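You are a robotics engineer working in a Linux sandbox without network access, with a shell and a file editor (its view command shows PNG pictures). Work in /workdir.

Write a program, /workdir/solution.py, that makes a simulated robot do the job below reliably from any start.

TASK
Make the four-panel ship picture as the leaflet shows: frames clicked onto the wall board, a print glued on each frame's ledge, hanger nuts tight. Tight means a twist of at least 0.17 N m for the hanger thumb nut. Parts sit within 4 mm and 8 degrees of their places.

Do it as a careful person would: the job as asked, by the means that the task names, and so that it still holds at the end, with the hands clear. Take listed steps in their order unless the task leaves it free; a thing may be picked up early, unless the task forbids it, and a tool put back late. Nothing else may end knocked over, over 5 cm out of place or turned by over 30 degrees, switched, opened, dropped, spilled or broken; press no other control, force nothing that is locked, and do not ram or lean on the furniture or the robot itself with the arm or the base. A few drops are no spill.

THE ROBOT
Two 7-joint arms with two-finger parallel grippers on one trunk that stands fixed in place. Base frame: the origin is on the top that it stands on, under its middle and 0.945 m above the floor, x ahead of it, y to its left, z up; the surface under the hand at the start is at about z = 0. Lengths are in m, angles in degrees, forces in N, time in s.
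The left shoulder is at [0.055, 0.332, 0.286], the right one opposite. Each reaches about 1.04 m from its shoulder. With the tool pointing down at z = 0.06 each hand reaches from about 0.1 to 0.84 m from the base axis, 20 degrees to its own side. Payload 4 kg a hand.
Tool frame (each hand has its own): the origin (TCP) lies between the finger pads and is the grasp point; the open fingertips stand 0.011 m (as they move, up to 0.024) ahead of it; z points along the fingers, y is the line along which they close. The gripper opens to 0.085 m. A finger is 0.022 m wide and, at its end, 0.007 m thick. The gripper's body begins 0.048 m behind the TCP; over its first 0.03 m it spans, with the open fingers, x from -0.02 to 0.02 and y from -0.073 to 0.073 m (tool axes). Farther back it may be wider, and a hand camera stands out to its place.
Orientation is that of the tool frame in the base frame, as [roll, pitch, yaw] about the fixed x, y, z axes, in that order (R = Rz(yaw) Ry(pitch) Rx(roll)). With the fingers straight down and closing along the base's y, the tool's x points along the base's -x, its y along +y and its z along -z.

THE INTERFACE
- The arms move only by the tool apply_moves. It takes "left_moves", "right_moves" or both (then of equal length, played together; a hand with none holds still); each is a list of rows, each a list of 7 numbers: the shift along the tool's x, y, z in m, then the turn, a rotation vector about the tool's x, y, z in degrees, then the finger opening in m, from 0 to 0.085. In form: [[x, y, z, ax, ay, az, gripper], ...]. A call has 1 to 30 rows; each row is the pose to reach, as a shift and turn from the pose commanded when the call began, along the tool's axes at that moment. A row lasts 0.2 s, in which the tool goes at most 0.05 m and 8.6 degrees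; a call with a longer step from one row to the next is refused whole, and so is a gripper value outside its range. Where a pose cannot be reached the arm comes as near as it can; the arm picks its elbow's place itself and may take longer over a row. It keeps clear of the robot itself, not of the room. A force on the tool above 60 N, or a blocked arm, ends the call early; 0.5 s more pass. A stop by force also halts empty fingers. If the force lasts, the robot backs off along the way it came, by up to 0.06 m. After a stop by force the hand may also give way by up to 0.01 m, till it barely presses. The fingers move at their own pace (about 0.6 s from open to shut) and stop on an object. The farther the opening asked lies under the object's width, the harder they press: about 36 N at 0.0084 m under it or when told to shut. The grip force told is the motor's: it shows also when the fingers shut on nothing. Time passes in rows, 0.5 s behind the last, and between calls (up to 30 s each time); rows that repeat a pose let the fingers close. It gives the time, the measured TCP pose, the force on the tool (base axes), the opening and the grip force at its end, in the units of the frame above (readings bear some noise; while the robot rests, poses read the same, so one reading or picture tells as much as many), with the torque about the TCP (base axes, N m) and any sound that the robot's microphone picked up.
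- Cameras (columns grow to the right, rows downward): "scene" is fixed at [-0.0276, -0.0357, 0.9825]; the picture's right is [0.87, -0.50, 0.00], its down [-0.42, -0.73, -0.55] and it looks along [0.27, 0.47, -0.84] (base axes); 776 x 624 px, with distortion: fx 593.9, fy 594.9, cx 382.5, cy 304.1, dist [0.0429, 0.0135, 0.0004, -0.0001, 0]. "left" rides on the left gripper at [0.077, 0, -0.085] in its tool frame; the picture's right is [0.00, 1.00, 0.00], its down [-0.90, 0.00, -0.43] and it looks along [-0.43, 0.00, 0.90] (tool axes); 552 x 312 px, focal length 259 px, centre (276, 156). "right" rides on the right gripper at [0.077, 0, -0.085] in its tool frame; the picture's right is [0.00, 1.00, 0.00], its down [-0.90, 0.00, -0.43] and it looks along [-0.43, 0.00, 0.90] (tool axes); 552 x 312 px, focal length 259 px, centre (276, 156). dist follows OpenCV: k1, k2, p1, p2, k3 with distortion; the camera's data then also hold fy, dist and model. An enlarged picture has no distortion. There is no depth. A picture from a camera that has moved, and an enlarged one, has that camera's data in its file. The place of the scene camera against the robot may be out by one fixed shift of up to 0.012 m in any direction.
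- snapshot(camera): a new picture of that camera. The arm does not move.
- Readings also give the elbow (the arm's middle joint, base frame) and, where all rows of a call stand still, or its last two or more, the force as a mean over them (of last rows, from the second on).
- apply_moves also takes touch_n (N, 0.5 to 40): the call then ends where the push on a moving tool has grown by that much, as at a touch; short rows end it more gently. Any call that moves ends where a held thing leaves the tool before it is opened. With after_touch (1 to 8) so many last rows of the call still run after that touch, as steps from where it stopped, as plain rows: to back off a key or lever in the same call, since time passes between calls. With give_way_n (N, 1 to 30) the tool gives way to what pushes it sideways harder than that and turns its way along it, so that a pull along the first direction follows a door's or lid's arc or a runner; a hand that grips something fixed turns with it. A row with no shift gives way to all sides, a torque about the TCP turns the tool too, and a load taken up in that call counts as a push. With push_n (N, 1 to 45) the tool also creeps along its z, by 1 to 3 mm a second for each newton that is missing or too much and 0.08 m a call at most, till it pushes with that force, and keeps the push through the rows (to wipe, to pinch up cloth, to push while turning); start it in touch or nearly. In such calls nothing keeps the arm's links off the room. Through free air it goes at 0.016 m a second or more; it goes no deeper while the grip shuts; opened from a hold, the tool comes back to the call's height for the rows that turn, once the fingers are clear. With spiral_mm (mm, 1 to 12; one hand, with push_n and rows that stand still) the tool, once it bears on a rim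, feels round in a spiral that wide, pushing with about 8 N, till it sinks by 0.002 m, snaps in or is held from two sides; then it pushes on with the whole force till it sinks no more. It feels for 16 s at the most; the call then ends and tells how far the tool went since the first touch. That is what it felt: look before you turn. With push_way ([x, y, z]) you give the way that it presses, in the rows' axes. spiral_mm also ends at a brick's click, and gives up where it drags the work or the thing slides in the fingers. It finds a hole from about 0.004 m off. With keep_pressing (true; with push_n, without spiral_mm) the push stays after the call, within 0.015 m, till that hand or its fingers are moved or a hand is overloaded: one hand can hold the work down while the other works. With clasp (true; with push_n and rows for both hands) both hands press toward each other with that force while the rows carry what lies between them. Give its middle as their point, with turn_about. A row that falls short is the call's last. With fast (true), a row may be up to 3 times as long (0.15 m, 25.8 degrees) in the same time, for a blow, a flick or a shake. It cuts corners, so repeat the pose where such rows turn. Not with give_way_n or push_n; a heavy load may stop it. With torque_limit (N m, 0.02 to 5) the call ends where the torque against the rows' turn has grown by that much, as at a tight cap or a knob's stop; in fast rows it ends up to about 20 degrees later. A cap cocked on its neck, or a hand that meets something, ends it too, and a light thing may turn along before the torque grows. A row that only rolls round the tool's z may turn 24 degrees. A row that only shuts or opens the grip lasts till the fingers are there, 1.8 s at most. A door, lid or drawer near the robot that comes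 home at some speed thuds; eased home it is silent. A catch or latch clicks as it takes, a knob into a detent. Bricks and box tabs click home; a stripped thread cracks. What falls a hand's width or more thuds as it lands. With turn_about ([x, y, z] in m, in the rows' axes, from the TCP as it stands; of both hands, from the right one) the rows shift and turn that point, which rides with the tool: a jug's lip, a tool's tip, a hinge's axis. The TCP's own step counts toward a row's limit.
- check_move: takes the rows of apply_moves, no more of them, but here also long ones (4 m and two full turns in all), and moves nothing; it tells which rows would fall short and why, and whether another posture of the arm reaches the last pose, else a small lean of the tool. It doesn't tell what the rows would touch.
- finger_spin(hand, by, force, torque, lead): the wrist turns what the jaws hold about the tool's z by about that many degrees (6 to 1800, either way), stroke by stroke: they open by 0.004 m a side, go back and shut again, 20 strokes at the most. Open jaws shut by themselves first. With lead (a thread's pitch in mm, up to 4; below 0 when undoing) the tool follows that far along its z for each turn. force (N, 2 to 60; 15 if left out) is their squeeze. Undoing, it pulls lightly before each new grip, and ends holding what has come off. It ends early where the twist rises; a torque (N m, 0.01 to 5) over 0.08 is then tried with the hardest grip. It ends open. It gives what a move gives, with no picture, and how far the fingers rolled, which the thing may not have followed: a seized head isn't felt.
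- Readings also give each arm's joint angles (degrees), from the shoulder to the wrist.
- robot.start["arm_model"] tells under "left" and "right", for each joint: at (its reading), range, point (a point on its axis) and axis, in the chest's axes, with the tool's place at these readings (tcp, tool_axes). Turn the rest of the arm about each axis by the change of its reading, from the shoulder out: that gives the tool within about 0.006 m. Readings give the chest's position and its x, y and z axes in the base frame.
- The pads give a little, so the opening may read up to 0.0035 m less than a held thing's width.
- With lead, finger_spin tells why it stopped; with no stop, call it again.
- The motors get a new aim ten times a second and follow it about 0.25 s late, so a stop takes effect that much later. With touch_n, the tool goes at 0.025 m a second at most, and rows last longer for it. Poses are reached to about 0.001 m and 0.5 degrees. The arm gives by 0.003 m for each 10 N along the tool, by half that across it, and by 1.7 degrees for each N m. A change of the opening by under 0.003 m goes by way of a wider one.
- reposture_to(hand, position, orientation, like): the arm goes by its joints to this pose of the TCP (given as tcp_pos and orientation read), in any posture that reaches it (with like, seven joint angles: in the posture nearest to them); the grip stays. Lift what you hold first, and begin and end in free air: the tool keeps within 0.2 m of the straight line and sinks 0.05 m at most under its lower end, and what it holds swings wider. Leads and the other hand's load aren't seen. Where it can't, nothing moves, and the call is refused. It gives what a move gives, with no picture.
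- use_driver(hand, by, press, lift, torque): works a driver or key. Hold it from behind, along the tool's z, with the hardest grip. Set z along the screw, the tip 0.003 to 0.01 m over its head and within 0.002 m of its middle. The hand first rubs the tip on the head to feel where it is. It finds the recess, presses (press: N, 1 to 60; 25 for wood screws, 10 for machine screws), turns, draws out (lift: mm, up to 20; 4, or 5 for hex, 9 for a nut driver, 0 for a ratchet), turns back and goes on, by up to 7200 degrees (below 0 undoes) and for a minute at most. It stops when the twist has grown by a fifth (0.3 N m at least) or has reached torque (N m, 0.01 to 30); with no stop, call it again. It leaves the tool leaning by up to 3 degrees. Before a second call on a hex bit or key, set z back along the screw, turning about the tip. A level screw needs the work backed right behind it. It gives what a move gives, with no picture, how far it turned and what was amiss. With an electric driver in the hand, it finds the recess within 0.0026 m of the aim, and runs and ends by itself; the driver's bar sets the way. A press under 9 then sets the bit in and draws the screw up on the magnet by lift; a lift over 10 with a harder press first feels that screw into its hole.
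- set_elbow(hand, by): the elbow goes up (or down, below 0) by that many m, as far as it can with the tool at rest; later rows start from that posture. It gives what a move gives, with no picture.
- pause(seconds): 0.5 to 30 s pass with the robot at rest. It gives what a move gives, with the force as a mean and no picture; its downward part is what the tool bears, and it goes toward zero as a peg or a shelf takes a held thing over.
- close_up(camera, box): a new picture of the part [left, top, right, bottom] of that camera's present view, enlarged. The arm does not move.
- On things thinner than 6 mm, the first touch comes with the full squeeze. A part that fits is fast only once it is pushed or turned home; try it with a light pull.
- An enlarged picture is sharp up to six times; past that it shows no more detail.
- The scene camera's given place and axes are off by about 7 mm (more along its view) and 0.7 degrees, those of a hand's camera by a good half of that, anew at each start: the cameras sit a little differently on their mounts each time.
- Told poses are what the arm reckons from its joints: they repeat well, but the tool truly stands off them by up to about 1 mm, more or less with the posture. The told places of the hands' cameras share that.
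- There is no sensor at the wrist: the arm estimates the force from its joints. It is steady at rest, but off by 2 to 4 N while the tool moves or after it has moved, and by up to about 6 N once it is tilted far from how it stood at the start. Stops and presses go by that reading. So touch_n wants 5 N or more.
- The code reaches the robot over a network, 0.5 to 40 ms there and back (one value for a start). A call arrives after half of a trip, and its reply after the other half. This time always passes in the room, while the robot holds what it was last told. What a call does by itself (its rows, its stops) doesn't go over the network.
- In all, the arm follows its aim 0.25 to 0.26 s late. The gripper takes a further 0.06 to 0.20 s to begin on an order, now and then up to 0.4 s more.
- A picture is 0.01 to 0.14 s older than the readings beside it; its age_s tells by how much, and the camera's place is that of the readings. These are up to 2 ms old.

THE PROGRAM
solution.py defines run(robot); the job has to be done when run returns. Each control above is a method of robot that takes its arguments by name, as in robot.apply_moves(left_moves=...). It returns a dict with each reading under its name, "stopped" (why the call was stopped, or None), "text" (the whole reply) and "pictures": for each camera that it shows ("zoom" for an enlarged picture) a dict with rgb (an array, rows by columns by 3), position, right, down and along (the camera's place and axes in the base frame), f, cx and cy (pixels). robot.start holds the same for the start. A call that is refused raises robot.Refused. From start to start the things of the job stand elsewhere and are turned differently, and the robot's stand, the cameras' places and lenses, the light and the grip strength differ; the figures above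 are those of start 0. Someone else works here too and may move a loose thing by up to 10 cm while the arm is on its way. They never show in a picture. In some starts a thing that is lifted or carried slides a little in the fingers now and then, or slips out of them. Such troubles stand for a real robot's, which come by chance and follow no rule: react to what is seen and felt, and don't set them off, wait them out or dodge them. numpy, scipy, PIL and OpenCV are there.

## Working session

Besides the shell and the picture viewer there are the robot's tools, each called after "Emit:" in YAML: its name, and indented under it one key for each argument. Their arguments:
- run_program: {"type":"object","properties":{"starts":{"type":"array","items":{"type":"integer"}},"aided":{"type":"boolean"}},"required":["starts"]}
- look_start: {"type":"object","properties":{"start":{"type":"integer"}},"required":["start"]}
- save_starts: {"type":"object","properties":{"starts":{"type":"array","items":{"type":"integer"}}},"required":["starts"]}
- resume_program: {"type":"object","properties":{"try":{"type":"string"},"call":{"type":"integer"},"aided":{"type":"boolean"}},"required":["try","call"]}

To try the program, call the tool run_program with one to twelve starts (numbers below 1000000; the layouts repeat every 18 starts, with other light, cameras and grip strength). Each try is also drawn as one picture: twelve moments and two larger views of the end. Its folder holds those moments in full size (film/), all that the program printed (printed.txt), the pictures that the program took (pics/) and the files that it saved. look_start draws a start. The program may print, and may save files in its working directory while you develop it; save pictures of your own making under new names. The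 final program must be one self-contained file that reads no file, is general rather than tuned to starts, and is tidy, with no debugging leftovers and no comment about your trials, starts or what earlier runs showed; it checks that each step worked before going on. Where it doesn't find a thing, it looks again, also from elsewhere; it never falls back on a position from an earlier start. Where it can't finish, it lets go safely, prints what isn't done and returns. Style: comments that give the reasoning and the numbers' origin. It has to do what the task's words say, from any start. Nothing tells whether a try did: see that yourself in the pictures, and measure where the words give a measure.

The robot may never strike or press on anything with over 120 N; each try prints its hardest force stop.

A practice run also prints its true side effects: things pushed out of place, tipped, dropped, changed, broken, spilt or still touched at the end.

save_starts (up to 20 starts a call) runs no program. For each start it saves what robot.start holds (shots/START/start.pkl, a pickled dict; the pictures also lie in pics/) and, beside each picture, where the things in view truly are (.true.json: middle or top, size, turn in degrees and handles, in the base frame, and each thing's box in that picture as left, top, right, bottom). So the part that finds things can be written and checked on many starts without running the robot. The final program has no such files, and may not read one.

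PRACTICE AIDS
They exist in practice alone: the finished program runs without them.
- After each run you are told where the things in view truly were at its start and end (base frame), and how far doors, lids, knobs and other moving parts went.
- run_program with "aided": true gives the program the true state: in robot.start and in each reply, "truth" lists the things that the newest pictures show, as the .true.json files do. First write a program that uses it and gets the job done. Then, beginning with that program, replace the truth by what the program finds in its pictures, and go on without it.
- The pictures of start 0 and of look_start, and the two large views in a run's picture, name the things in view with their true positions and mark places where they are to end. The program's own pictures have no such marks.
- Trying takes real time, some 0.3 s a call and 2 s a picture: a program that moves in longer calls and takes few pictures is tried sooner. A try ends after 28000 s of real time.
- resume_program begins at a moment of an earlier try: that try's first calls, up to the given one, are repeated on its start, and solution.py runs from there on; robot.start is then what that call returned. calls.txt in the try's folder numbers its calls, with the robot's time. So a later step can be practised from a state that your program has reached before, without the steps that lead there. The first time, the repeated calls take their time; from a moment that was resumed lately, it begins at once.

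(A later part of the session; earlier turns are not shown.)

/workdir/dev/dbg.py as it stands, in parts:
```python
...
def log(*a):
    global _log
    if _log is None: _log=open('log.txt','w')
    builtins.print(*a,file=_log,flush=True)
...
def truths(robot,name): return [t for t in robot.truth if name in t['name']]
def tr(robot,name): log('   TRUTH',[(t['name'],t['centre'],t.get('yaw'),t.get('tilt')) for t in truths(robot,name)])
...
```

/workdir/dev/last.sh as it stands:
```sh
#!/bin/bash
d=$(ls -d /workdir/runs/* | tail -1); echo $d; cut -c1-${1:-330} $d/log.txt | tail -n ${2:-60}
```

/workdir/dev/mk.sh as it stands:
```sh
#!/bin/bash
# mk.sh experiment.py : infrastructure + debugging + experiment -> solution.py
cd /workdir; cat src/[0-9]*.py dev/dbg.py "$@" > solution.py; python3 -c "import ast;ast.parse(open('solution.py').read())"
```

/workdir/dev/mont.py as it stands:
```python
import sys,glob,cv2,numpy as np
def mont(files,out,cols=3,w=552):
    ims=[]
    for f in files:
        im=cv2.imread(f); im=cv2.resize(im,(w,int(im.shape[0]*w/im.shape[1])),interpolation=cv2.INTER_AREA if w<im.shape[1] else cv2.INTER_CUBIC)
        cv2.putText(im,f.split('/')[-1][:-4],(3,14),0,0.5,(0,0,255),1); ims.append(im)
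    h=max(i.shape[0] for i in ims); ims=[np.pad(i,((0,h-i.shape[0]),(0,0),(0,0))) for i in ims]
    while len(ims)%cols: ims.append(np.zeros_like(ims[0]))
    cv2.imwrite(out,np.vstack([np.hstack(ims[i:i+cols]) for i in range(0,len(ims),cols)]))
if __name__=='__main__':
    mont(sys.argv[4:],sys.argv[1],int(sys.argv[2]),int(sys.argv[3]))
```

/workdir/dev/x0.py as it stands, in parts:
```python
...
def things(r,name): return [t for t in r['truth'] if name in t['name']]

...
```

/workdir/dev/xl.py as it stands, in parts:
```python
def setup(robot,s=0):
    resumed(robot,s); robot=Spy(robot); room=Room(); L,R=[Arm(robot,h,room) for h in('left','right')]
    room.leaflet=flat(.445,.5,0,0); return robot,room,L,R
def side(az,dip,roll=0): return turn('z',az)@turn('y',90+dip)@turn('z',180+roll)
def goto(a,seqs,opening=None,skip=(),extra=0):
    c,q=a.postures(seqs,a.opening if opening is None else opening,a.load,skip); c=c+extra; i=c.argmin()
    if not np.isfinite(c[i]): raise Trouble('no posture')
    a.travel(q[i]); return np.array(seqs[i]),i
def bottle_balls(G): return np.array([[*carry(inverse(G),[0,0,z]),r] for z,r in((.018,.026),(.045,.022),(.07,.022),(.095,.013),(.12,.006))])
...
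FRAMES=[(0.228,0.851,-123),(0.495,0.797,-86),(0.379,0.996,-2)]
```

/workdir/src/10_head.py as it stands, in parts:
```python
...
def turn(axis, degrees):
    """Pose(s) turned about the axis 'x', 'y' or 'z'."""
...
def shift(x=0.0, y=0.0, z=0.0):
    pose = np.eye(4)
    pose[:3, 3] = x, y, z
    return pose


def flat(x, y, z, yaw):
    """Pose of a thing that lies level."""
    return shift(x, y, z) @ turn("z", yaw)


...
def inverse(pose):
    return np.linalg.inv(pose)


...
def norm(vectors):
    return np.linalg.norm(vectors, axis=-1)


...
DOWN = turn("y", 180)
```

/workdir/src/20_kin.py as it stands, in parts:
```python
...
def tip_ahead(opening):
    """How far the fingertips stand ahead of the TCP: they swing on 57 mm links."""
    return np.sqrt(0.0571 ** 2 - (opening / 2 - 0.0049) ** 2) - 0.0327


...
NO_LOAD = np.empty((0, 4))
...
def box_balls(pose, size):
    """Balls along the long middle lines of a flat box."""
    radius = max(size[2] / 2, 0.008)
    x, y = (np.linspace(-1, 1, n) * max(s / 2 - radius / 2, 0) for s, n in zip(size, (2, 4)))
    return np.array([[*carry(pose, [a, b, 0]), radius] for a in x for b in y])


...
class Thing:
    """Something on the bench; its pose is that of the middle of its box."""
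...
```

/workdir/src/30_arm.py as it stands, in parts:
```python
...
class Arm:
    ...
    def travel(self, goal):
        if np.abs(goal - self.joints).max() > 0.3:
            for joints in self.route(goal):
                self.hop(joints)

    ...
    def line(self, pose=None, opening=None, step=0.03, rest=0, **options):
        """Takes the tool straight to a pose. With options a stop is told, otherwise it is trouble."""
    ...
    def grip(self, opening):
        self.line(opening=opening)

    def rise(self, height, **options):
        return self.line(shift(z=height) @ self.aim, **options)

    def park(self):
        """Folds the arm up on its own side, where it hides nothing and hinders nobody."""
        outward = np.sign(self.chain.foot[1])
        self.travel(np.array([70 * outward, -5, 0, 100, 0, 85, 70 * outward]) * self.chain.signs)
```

```bash
cd /workdir; dev/last.sh 300 70
```

```text
/workdir/runs/013_start0
  #1 l t=9 repost dq=4  p=[155.6, 588.8, 367.7] f=[-0.5, 0.6, 1.1] w=85.0 gf=0.2 q=[-66, -5, 3, 100, 0, 85, 69] 
  #2 r t=13 repost dq=3  p=[410.9, 175.8, 155.1] f=[0.9, -1.0, -0.2] w=85.0 gf=0.1 q=[28, 54, -3, 82, -66, 68, 132] 
  #3 r t=14 apply_ 3r[-52.2, -0.2, 30.1, -0.0, 0.0, 0.0, 70.0]  p=[411.8, 175.7, 95.5] f=[1.7, 1.1, 0.6] w=69.8 gf=0.0 q=[27, 60, -5, 82, -67, 65, 137] 
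  #4 r t=15 apply_ 4r[0.0, 0.0, 70.0, 0.0, -0.0, 0.0, 70.0]  p=[380.8, 227.8, 59.5] f=[2.1, -0.6, 1.1] w=69.8 gf=0.0 q=[32, 64, -6, 80, -71, 59, 139] 
  #5 r t=16 apply_ 1r[-0.0, 0.0, 0.0, -0.0, 0.0, 0.0, 32.5]  p=[381.1, 227.8, 60.4] f=[1.6, -0.7, 0.4] w=37.4 gf=15.8 q=[32, 64, -6, 81, -71, 59, 138] 
  #6 r t=18 apply_ 4r[86.6, -0.0, -50.0, 0.0, -0.0, 0.0, 32.5]  p=[380.6, 227.6, 160.0] f=[3.0, 0.1, -2.0] w=37.4 gf=15.9 q=[33, 54, -5, 82, -68, 63, 128] 
   TRUTH [('small glue bottle', [0.381, 0.228, 0.162], -95.0, 0)]
handover 272 3.943210829060992 5.4659999593292605 [[ 0.     -0.9063 -0.4226]
 [ 0.38    0.05    0.36  ]]
  #7 r t=23 repost dq=1  p=[408.6, 109.1, 267.5] f=[1.4, 0.1, -2.5] w=37.4 gf=15.3 q=[22, 32, -3, 99, -67, 61, 32] 
  #8 r t=29 repost dq=1  p=[380.4, -5.0, 334.9] f=[2.4, 0.3, -1.1] w=37.4 gf=15.3 q=[13, 10, 1, 116, -66, 61, -63] 
  #9 l t=32 repost dq=2  p=[380.3, 156.6, 410.4] f=[-1.3, 1.6, 0.0] w=85.0 gf=0.0 q=[-21, 9, -2, 112, -59, 91, 35] 
  #10 snapshot left
  #11 snapshot scene
   TRUTH [('small glue bottle', [0.381, -0.007, 0.333], -31.0, 115)]
  #12 l t=34 apply_ 6r[-0.1, -0.2, 129.9, 0.0, 0.0, 0.0, 60.0]  p=[379.8, 39.9, 354.9] f=[-0.5, 2.8, -1.0] w=60.5 gf=0.0 q=[-8, 12, -11, 120, -71, 70, 38] 
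  #13 l t=35 apply_ 1r[0.0, 0.0, -0.0, -0.0, 0.0, -0.0, 32.5]  p=[379.2, 39.2, 354.6] f=[-0.3, 0.6, 0.0] w=37.8 gf=16.8 q=[-8, 12, -11, 120, -71, 70, 38] 
  #14 snapshot scene
  #15 r t=37 apply_ 1r[0.0, 0.0, 0.0, 0.0, 0.0, -0.0, 60.0]  p=[380.9, -4.3, 335.0] f=[2.2, -1.3, -0.8] w=60.5 gf=0.1 q=[13, 10, 1, 116, -66, 61, -64] 
  #16 r t=38 apply_ 5r[0.0, 0.0, -130.0, 0.0, 0.0, -0.0, 60.0]  p=[380.0, -110.6, 409.2] f=[2.2, 1.6, -1.2] w=60.5 gf=0.1 q=[2, 4, 9, 108, -56, 83, -68] 
  #17 snapshot left
   TRUTH [('small glue bottle', [0.381, -0.007, 0.333], -31.0, 115)]
  #18 l t=39 apply_ 2r[0.0, 0.0, -50.0, -0.0, 0.0, -0.0, 32.5]  p=[379.9, 84.6, 376.5] f=[0.4, 2.0, -1.7] w=37.8 gf=16.5 q=[-13, 10, -8, 118, -65, 78, 36] 
  #19 r t=47 repost dq=5  p=[155.3, -588.9, 367.7] f=[1.6, 0.5, -0.4] w=60.5 gf=0.0 q=[-65, -5, 5, 100, 0, 85, 70] 
MARK handover done [[-2.5877905075098288e-17, 1.0, 5.549534652183773e-17, 0.38], [0.42261826174069933, 6.123233995736766e-17, -0.90630778703665, 0.05], [-0.90630778703665, 0.0, -0.42261826174069933, 0.36], [0.0, 0.0, 0.0, 1.0]] [[6.123233995736766e-17, -1.0, 0.0, 0.0], [1.0, 6.123233995736766e-17, 0
  #20 l t=49 repost dq=0  p=[468.6, 454.6, 253.3] f=[0.2, 0.8, -0.9] w=37.8 gf=17.3 q=[-42, 24, -3, 96, -33, 73, 26] 
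  #21 l t=52 repost dq=1  p=[226.9, 851.2, 182.9] f=[-0.1, 0.2, -0.4] w=37.8 gf=17.0 q=[-72, 38, 1, 75, -1, 67, 16] 
  #22 snapshot left
   TRUTH [('small glue bottle', [0.228, 0.853, 0.132], 2.0, 180)]
  #23 l t=53 apply_ 3r[-26.4, 39.7, 40.9, 0.0, 0.0, 0.0, 32.5]  p=[247.1, 806.7, 142.5] f=[-0.2, -0.4, -1.0] w=37.8 gf=16.6 q=[-68, 36, 1, 87, -1, 57, 12] 
  #24 l t=55 apply_ 7r[0.0, 0.0, 20.0, -0.0, -0.0, -0.0, 32.5] {'touch_n': 5} p=[247.0, 807.0, 129.9] f=[-0.8, -0.4, 0.2] w=37.8 gf=16.7 q=[-68, 37, 1, 88, -1, 55, 12] ["stopped in row 7 (left hand): the force on the tool changed by as much as was asked; the commanded pose now lies on the row's line
  #25 l t=55 apply_ 1r[0.0, 0.0, -14.0, 0.0, -0.0, 0.0, 32.5]  p=[247.6, 807.1, 143.6] f=[0.1, 0.8, -1.0] w=37.8 gf=16.7 q=[-68, 36, 1, 87, -1, 57, 12] 
  #26 l t=56 apply_ 3r[-0.1, -79.9, 1.9, 0.0, -0.0, -0.1, 32.5]  p=[179.6, 850.5, 141.9] f=[-0.9, -1.1, -0.8] w=37.8 gf=16.8 q=[-76, 39, 2, 82, -1, 59, 21] 
  #27 l t=58 apply_ 7r[0.0, -0.0, 20.0, -0.0, 0.0, -0.0, 32.5] {'touch_n': 5} p=[180.3, 850.7, 129.9] f=[0.1, -0.4, 1.7] w=37.8 gf=17.5 q=[-76, 40, 2, 83, -1, 57, 21] ["stopped in row 7 (left hand): the force on the tool changed by as much as was asked; the commanded pose now lies on the row's line,
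  #28 l t=59 apply_ 1r[0.0, -0.0, -14.0, -0.0, -0.0, 0.0, 32.5]  p=[180.1, 850.6, 143.5] f=[-0.2, 0.2, 0.6] w=37.8 gf=17.4 q=[-76, 39, 2, 82, -1, 59, 21] 
  #29 l t=60 apply_ 2r[52.7, -0.3, 2.0, 0.0, -0.1, -0.1, 32.5]  p=[208.6, 894.3, 141.3] f=[-0.1, -0.9, -0.2] w=37.8 gf=17.5 q=[-74, 45, 2, 70, -2, 65, 20] 
  #30 l t=62 apply_ 7r[0.0, -0.0, 20.0, -0.0, 0.0, -0.0, 32.5] {'touch_n': 5} p=[209.0, 895.1, 129.7] f=[0.6, 0.8, 0.6] w=37.8 gf=16.9 q=[-74, 46, 2, 71, -2, 64, 20] ["stopped in row 7 (left hand): the force on the tool changed by as much as was asked; the commanded pose now lies on the row's line, 
  #31 l t=63 apply_ 1r[0.0, 0.0, -14.0, -0.0, -0.0, 0.0, 32.5]  p=[208.5, 894.0, 143.4] f=[-1.5, 0.5, -1.5] w=37.8 gf=17.2 q=[-74, 45, 2, 70, -2, 66, 20] 
  #32 l t=64 apply_ 3r[-0.0, 80.0, 1.7, 0.0, -0.1, -0.1, 32.5]  p=[275.6, 851.3, 142.0] f=[-0.6, 0.2, -0.6] w=37.8 gf=17.0 q=[-66, 42, 3, 75, -2, 63, 12] 
  #33 l t=66 apply_ 7r[-0.0, 0.0, 20.0, -0.0, 0.0, -0.0, 32.5] {'touch_n': 5} p=[275.9, 851.1, 129.8] f=[0.3, 0.2, 0.7] w=37.8 gf=17.0 q=[-66, 43, 3, 76, -2, 61, 12] ["stopped in row 6 (left hand): the force on the tool changed by as much as was asked; the commanded pose now lies on the row's line, 
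  #34 l t=66 apply_ 1r[-0.0, -0.0, -14.0, -0.0, 0.0, 0.0, 32.5]  p=[275.8, 851.6, 143.8] f=[-0.1, 0.3, -2.4] w=37.8 gf=17.0 q=[-66, 42, 3, 74, -2, 63, 12] 
  #35 snapshot left
  #36 l t=68 apply_ 3r[0.0, -0.1, -60.0, 0.0, 0.0, 0.0, 32.5]  p=[275.9, 851.5, 203.3] f=[-1.0, 0.1, -1.2] w=37.8 gf=16.8 q=[-66, 39, 3, 69, -2, 72, 12] 
  #37 snapshot left
   TRUTH [('small glue bottle', [0.276, 0.852, 0.153], 3.0, 179)]
```

```bash
cd /workdir; d=runs/013_start0; ls $d/pics/*.png; grep -m1 "stopped in" $d/log.txt | cut -c200-600; python3 dev/mont.py v/m.png 3 660 $d/pics/01*_left.png $d/pics/014_scene.png $d/pics/02*_left.png $d/pics/03*_left.png
```

```text
runs/013_start0/pics/000_left.png
runs/013_start0/pics/000_right.png
runs/013_start0/pics/000_scene.png
runs/013_start0/pics/014_left.png
runs/013_start0/pics/015_scene.png
runs/013_start0/pics/018_scene.png
runs/013_start0/pics/021_left.png
runs/013_start0/pics/027_left.png
runs/013_start0/pics/043_left.png
runs/013_start0/pics/045_left.png
 the force on the tool changed by as much as was asked; the commanded pose now lies on the row's line, as far along as the tool got"][ WARN:0@0.014] global loadsave.cpp:275 findDecoder imread_('runs/013_start0/pics/014_scene.png'): can't open/read file: check file path/integrity
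Traceback (most recent call last):
  File "/workdir/dev/mont.py", line 11, in <module>
    mont(sys.argv[4:],sys.argv[1],int(sys.argv[2]),int(sys.argv[3]))
    ~~~~^^^^^^^^^^^^^^^^^^^^^^^^^^^^^^^^^^^^^^^^^^^^^^^^^^^^^^^^^^^^
  File "/workdir/dev/mont.py", line 5, in mont
    im=cv2.imread(f); im=cv2.resize(im,(w,int(im.shape[0]*w/im.shape[1])),interpolation=cv2.INTER_AREA if w<im.shape[1] else cv2.INTER_CUBIC)
                                              ^^^^^^^^
AttributeError: 'NoneType' object has no attribute 'shape'
```

View /workdir/v/m.png

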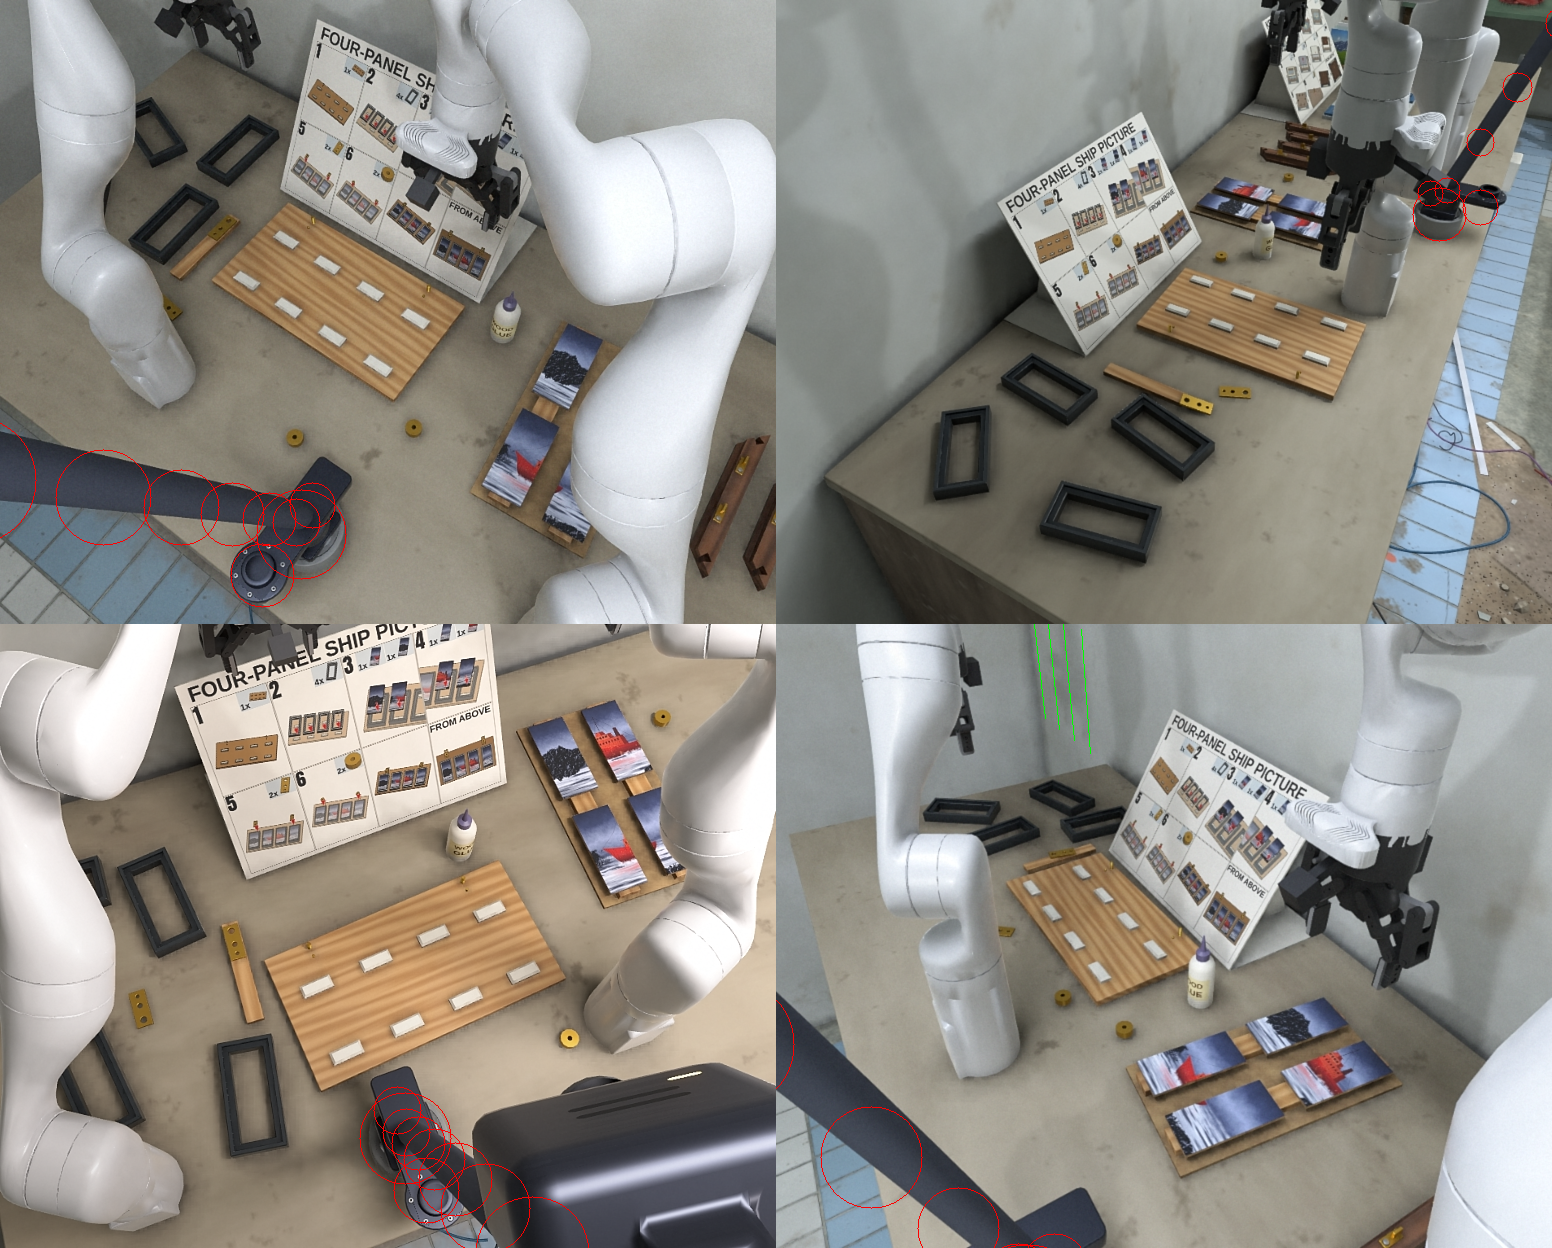

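```bash
cd /workdir; d=runs/013_start0; python3 dev/mont.py v/m.png 3 552 $d/pics/014_left.png $d/pics/021_left.png $d/pics/018_scene.png $d/pics/027_left.png $d/pics/043_left.png $d/pics/045_left.png; sed -n '1,16p' $d/calls.txt | cut -c1-120
```

```text
1 8.7 s reposture_to
2 12.7 s reposture_to
3 13.8 s apply_moves
4 15.1 s apply_moves
5 16.2 s apply_moves
6 17.6 s apply_moves
7 23.2 s reposture_to
8 28.8 s reposture_to
9 32.4 s reposture_to
10 32.5 s snapshot
11 32.5 s snapshot
12 34.2 s apply_moves
13 35.3 s apply_moves
14 35.3 s snapshot
15 36.7 s apply_moves
16 38.2 s apply_moves
```

View /workdir/v/m.png

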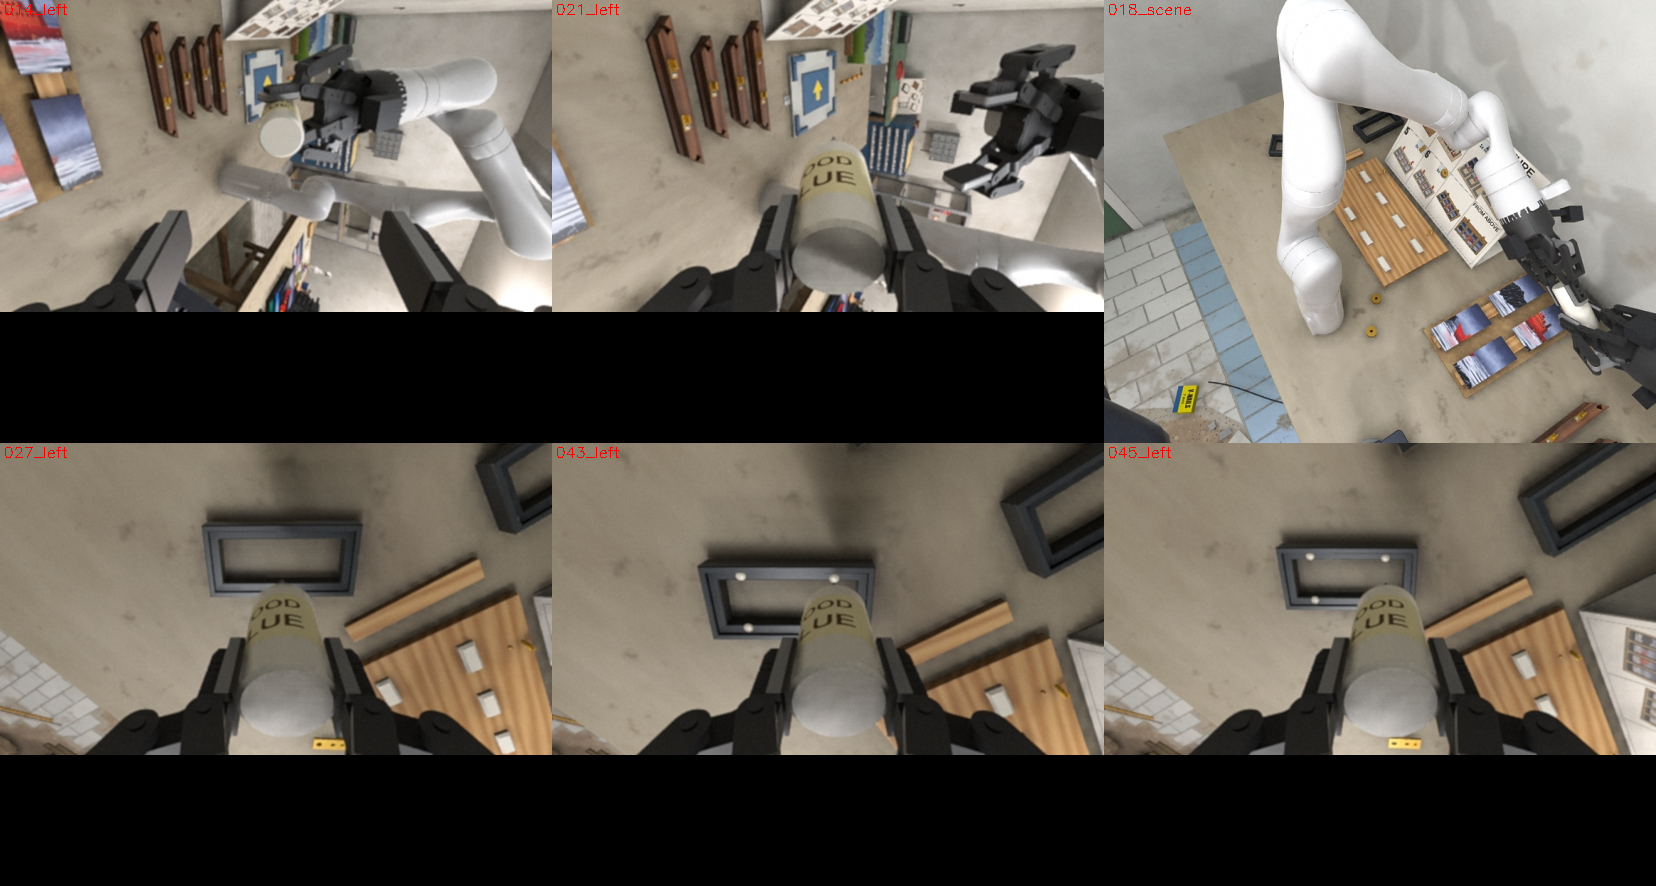

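```bash
cd /workdir; cat >> dev/xl.py <<'E'
def dabs(L,F,pts,z=.017):
    S,i=goto(L,[[F@shift(0,0,z+h)@turn('z',r)@turn('y',t)@shift(z=.113)@DOWN for h in(.07,0)] for r in range(0,360,45) for t in(0,15,-15)],extra=np.tile([0,5,5],8))
    G=inverse(F@shift(0,0,z+.07))@S[0]
    for u,v in pts:
        L.line(F@shift(u,v,z+.012)@G); L.line(shift(z=-.02)@L.aim,step=.003,touch_n=5); L.rise(.014)
    L.rise(.06); L.robot.snapshot(camera='left')
def layp(L,P,F,press):
    G=shift(z=.0025-.003+tip_ahead(.058))@turn('z',90)@DOWN
    S,i=goto(L,[[shift(z=h)@P@turn('z',r)@G for h in(.08,0)] for r in(0,180)])
    L.line(S[1],.07,rest=1); L.grip(.054); L.rise(.08); L.load=box_balls(inverse(G),(.058,.133,.005))
    S,i=goto(L,[[shift(z=h)@F@shift(z=.0245)@turn('z',r)@G for h in(.07,0)] for r in(0,180)])
    L.line(shift(z=.006)@S[1],rest=1); tr2(L,'print')
    L.line(shift(z=-.006)@S[1],step=.002,touch_n=5); tr2(L,'print')
    L.grip(.064); L.load=NO_LOAD; L.rise(.03); tr2(L,'print')
    if press:
        L.line(opening=.03); L.line(shift(z=-.04)@L.aim,step=.004,touch_n=5); L.line(rest=10,push_n=press); L.rise(.04); tr2(L,'print')
    L.rise(.04)
def tr2(a,name):
    a.robot.snapshot(camera=a.side); log('   TRUTH',[(t['name'],t['centre'],t.get('yaw'),t.get('tilt')) for t in truths(a.robot,name) if norm(np.array(t['centre'])-a.pose[:3,3])<.1])
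def invert(L,F):
    G=shift(z=.0236)@turn('z',90)@DOWN
    S,i=goto(L,[[shift(z=h)@F@turn('z',r)@G for h in(.08,0)] for r in(0,180)]); q0=L.joints
    L.line(S[1],.085,rest=1); L.grip(0); L.rise(.08); L.load=box_balls(inverse(G)@shift(z=.011),(.073,.148,.022))
    q=L.joints.copy(); q[1:7]=[-10,0,70,0,-45,q[6]]; L.travel(q); log('tool z',L.pose[:3,2]); L.line(rest=4); tr2(L,'print'); tr2(L,'frame')
    L.travel(q0); tr2(L,'print');L.line(shift(z=.001)@S[1]); L.grip(.085); L.load=NO_LOAD; L.rise(.08)
E
sed -i 's/G=shift(z=.0025-.003+tip_ahead(.058))@turn(.z.,90)@DOWN/G=shift(z=.0025-.003+tip_ahead(.058))@turn("z",90)@DOWN/' dev/xl.py
cat > dev/e2.py <<'E'
def run(robot):
    robot,room,L,R=setup(robot)
    Ga=shift(z=.06)@side(0,30); Gb=flat(0,0,.012,90); L.load=bottle_balls(Gb); L.order=.0325; R.order=.06
    H=shift(.38,.05,.36)@turn('z',-90)@turn('y',115)
    F=[flat(x,y,0,a) for x,y,a in FRAMES]
    dabs(L,F[1],[(.0265,0)])
    dabs(L,F[2],[(.0265,.045),(.0265,0),(.0265,-.045),(0,-.064),(-.0265,-.045),(-.0265,0),(-.0265,.045),(0,.064)])
    goto(L,[[H@Gb,H@Gb@shift(z=-.13)]]); goto(R,[[H@Ga@shift(z=-.13),H@Ga]],skip=[L])
    R.line(H@Ga,rest=1); R.grip(.0325); L.grip(.06); L.line(L.aim@shift(z=-.13)); L.load=NO_LOAD; R.load=bottle_balls(Ga); L.park()
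    S,i=goto(R,[[shift(.381,.228,z)@turn('z',az)@Ga@shift(z=-d) for z,d in((.1,0),(0,0),(0,.07),(.06,.07))] for az in (120,)])
    R.line(shift(z=.008)@S[1]); R.line(shift(z=-.005)@S[1],step=.002,touch_n=5); R.grip(.07); R.line(S[2]); R.line(S[3]); R.load=NO_LOAD; tr2(R,'glue'); tr(robot,'glue')
    room.things.append(Thing('bottle',shift(.381,.228,.063),(.038,.038,.125))); R.park()
    for i in range(4): robot.pause(seconds=30)
    log('MARK')
    for f,p,press in zip(F,((.482,.13),(.318,.135),(.315,.045)),(0,0,0)): layp(L,flat(*p,.0205,-92),f,press)
    robot.pause(seconds=30)
    log('MARK')
    for f in F: invert(L,f)
E
dev/mk.sh dev/xl.py dev/e2.py
```

```text
(no output)
```

Emit:
resume_program:
  try: "013_start0"
  call: 37
  aided: true

```text
start 0: the program crashed; ended at 289 s after 60 calls; force stops 0; side effects: none; picture: runs/014_start0/film.png
truly, at the start (base frame, m): wall board middle [0.318, 0.5, 0.015], turned -90.0 degrees; rock print middle [0.482, 0.13, 0.021], turned -92.0 degrees; bow print middle [0.318, 0.135, 0.021], turned -92.0 degrees; stern print middle [0.479, 0.04, 0.021], turned -92.0 degrees; wave print middle [0.315, 0.045, 0.021], turned -92.0 degrees; brass wall hanger middle [0.133, 0.565, 0.002], turned 54.0 degrees; brass wall hanger middle [0.171, 0.74, 0.002], turned -70.0 degrees; small box frame middle [0.228, 0.851, 0.011], turned -123.0 degrees; small box frame middle [0.379, 0.996, 0.011], turned -2.0 degrees; small box frame middle [0.495, 0.797, 0.011], turned -86.0 degrees; small box frame middle [0.505, 0.951, 0.011], turned 4.0 degrees; hanger thumb nut middle [0.134, 0.235, 0.007], turned -34.0 degrees; hanger thumb nut middle [0.186, 0.298, 0.007], turned 174.0 degrees; print rest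 middle [0.398, 0.087, 0.009], turned -92.0 degrees; small glue bottle middle [0.381, 0.228, 0.063], turned -95.0 degrees; fourth turn button middle [0.336, -0.137, 0.026], turned to 0.0 degrees (shut 0.0, open 110.0)
truly, at the end (base frame, m): wall board middle [0.318, 0.5, 0.015], turned -90.0 degrees; rock print middle [0.481, 0.168, 0.012], turned -91.0 degrees; bow print middle [0.318, 0.135, 0.021], turned -92.0 degrees; stern print middle [0.479, 0.04, 0.021], turned -92.0 degrees; wave print middle [0.315, 0.045, 0.021], turned -92.0 degrees; brass wall hanger middle [0.171, 0.74, 0.002], turned -70.0 degrees; small box frame middle [0.228, 0.851, 0.011], turned -123.0 degrees; small box frame middle [0.379, 0.993, 0.011], turned -2.0 degrees; small box frame middle [0.495, 0.797, 0.011], turned -86.0 degrees; small box frame middle [0.505, 0.951, 0.011], turned 4.0 degrees; hanger thumb nut middle [0.134, 0.235, 0.007], turned -34.0 degrees; hanger thumb nut middle [0.186, 0.298, 0.007], turned 174.0 degrees; print rest middle [0.398, 0.087, 0.009], turned -92.0 degrees; small glue bottle middle [0.382, 0.227, 0.063], turned -95.0 degrees; fifth turn button middle [0.415, -0.137, 0.026], turned to 0.0 degrees (shut 0.0, open 110.0); long walnut moulding middle [0.365, -0.139, 0.011], turned 0.0 degrees
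truly, parts that move: fourth turn button turns from 0 (shut) to 110 (open) degrees: 0 at the start, 0 to 0 on the way, 0 at the end; fifth turn button turns from 0 (shut) to 110 (open) degrees: 0 at the start, 0 to 0 on the way, 0 at the end
Traceback (most recent call last):
  File "solution.py", line 513, in run
    for f,p,press in zip(F,((.482,.13),(.318,.135),(.315,.045)),(0,0,0)): layp(L,flat(*p,.0205,-92),f,press)
                                                                          ~~~~^^^^^^^^^^^^^^^^^^^^^^^^^^^^^^
  File "solution.py", line 483, in layp
    L.line(S[1],.07,rest=1); L.grip(.054); L.rise(.08); L.load=box_balls(inverse(G),(.058,.133,.005))
                                           ~~~~~~^^^^^
  File "solution.py", line 416, in rise
    return self.line(shift(z=height) @ self.aim, **options)
           ~~~~~~~~~^^^^^^^^^^^^^^^^^^^^^^^^^^^^^^^^^^^^^^^
  File "solution.py", line 408, in line
    raise Trouble("the %s arm was stopped: %s" % (self.side, stopped))
<run_path>.Trouble: the left arm was stopped: stopped in row 3 (left hand): the held thing left the tool; the commanded pose is now the measured one
```

```bash
cd /workdir; d=$(ls -d runs/* | tail -1); grep -n -A400 -m1 "MARK" $d/log.txt | grep -v "repost\|snapshot" | cut -c1-170 | head -70; grep TRUTH $d/log.txt | head -2; cat $d/printed.txt | tail -5
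```

```text
58:MARK
61-  #58 l t=286 apply_ 4r[-0.3, 0.2, 79.9, -0.0, -0.0, 0.0, 70.0]  p=[482.1, 129.7, 39.4] f=[-0.2, -1.0, 0.5] w=69.8 gf=0.1 q=[23, 42, -3, 102, 4, 37, 153] 
62-  #59 l t=287 apply_ 1r[0.0, 0.0, -0.0, 0.0, 0.0, 0.0, 54.0]  p=[482.1, 129.8, 39.7] f=[-1.2, -0.1, 1.1] w=58.1 gf=10.6 q=[23, 42, -3, 102, 4, 37, 153] 
63-  #60 l t=289 apply_ 3r[0.0, 0.0, -80.0, 0.0, 0.0, 0.0, 54.0]  p=[481.8, 129.9, 120.1] f=[-1.4, -0.2, -0.2] w=53.8 gf=0.1 q=[23, 33, -3, 98, 2, 49, 155] ['stopped in r
   TRUTH []
   TRUTH [('small glue bottle', [0.382, 0.227, 0.063], -95.0, 0)]
    return self.line(shift(z=height) @ self.aim, **options)
           ~~~~~~~~~^^^^^^^^^^^^^^^^^^^^^^^^^^^^^^^^^^^^^^^
  File "solution.py", line 408, in line
    raise Trouble("the %s arm was stopped: %s" % (self.side, stopped))
<run_path>.Trouble: the left arm was stopped: stopped in row 3 (left hand): the held thing left the tool; the commanded pose is now the measured one
```

```bash
cd /workdir; d=runs/014_start0; ls $d/film $d/pics/*.png; tail -4 $d/calls.txt; python3 dev/mont.py v/m.png 2 776 $(ls $d/film/*.png | tail -2) $(ls $d/pics/*left.png | tail -2)
```

```text
runs/014_start0/pics/047_left.png
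runs/014_start0/pics/055_left.png
runs/014_start0/pics/088_left.png
runs/014_start0/pics/108_right.png

runs/014_start0/film:
00_0s.png
01_14s.png
02_34s.png
03_53s.png
04_69s.png
05_80s.png
06_98s.png
07_109s.png
08_132s.png
09_152s.png
10_247s.png
11_289s.png
94 284.6 s reposture_to
95 285.9 s apply_moves
96 287.0 s apply_moves
97 288.8 s apply_moves
```

View /workdir/v/m.png

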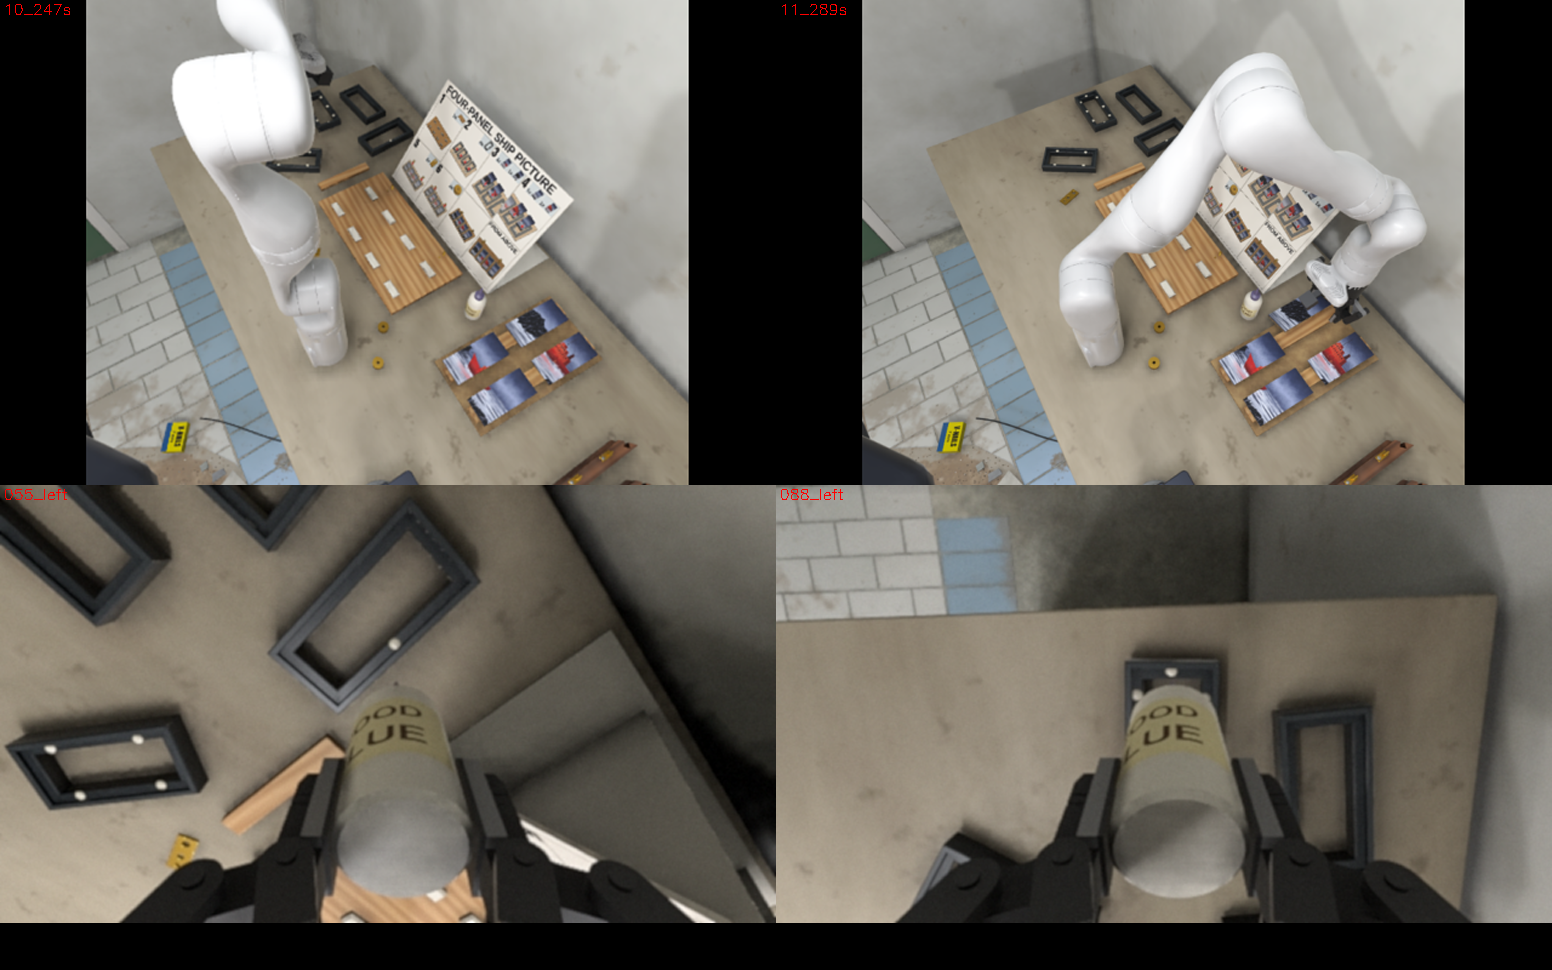

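```bash
cd /workdir; sed -i 's/^def layp(L,P,F,press):/def layp(L,P,F,press,depth=.004,g=.054):/; s/G=shift(z=.0025-.003+tip_ahead(.058))@turn("z",90)@DOWN/G=shift(z=.0025-depth+tip_ahead(.058))@turn("z",90)@DOWN/; s/L.grip(.054); L.rise(.08)/L.grip(g); L.rise(.01,step=.003); tr2(L,"print"); L.rise(.07)/' dev/xl.py
cat > dev/e2.py <<'E'
def run(robot):
    robot,room,L,R=setup(robot)
    F=[flat(x,y,0,a) for x,y,a in FRAMES]; F[2]=flat(.379,.993,0,-2)
    room.things.append(Thing('bottle',shift(.381,.228,.063),(.038,.038,.125)))
    for f,p,press,d,g in zip(F,((.482,.13),(.318,.135),(.315,.045)),(0,0,0),(.0045,.0035,.003),(.054,.054,.052)):
        layp(L,flat(*p,.0205,-92),f,press,d,g)
        if d==.0035: break
    robot.pause(seconds=30)
    log('MARK')
    for f in F[:2]: invert(L,f)
E
dev/mk.sh dev/xl.py dev/e2.py
```

```text
(no output)
```

Emit:
resume_program:
  try: "014_start0"
  call: 94
  aided: true

```text
start 0: the program ran to its end; ended at 423 s after 70 calls; force stops 0; side effects: none; picture: runs/015_start0/film.png
truly, at the start (base frame, m): wall board middle [0.318, 0.5, 0.015], turned -90.0 degrees; rock print middle [0.482, 0.13, 0.021], turned -92.0 degrees; bow print middle [0.318, 0.135, 0.021], turned -92.0 degrees; stern print middle [0.479, 0.04, 0.021], turned -92.0 degrees; wave print middle [0.315, 0.045, 0.021], turned -92.0 degrees; brass wall hanger middle [0.133, 0.565, 0.002], turned 54.0 degrees; brass wall hanger middle [0.171, 0.74, 0.002], turned -70.0 degrees; small box frame middle [0.228, 0.851, 0.011], turned -123.0 degrees; small box frame middle [0.379, 0.996, 0.011], turned -2.0 degrees; small box frame middle [0.495, 0.797, 0.011], turned -86.0 degrees; small box frame middle [0.505, 0.951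, 0.011], turned 4.0 degrees; hanger thumb nut middle [0.134, 0.235, 0.007], turned -34.0 degrees; hanger thumb nut middle [0.186, 0.298, 0.007], turned 174.0 degrees; print rest middle [0.398, 0.087, 0.009], turned -92.0 degrees; small glue bottle middle [0.381, 0.228, 0.063], turned -95.0 degrees; fourth turn button middle [0.336, -0.137, 0.026], turned to 0.0 degrees (shut 0.0, open 110.0)
truly, at the end (base frame, m): wall board middle [0.318, 0.5, 0.015], turned -90.0 degrees; rock print middle [0.227, 0.851, 0.02], turned 57.0 degrees; bow print middle [0.496, 0.797, 0.02], turned 94.0 degrees; stern print middle [0.479, 0.04, 0.021], turned -92.0 degrees; wave print middle [0.315, 0.045, 0.021], turned -92.0 degrees; brass wall hanger middle [0.133, 0.565, 0.002], turned 54.0 degrees; brass wall hanger middle [0.171, 0.74, 0.002], turned -70.0 degrees; small box frame middle [0.228, 0.851, 0.011], turned -123.0 degrees; small box frame middle [0.379, 0.993, 0.011], turned -2.0 degrees; small box frame middle [0.495, 0.797, 0.011], turned -86.0 degrees; small box frame middle [0.505, 0.951, 0.011], turned 4.0 degrees; hanger thumb nut middle [0.134, 0.235, 0.007], turned -34.0 degrees; hanger thumb nut middle [0.186, 0.298, 0.007], turned 174.0 degrees; hanger rest middle [0.32, 0.732, 0.005], turned 0.0 degrees; ship picture leaflet middle [0.533, 0.455, 0.133], turned -90.0 degrees
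truly, parts that move: fourth turn button turns from 0 (shut) to 110 (open) degrees: 0 at the start, 0 to 0 on the way, 0 at the end; fifth turn button turns from 0 (shut) to 110 (open) degrees: 0 at the start, 0 to 0 on the way, 0 at the end
```

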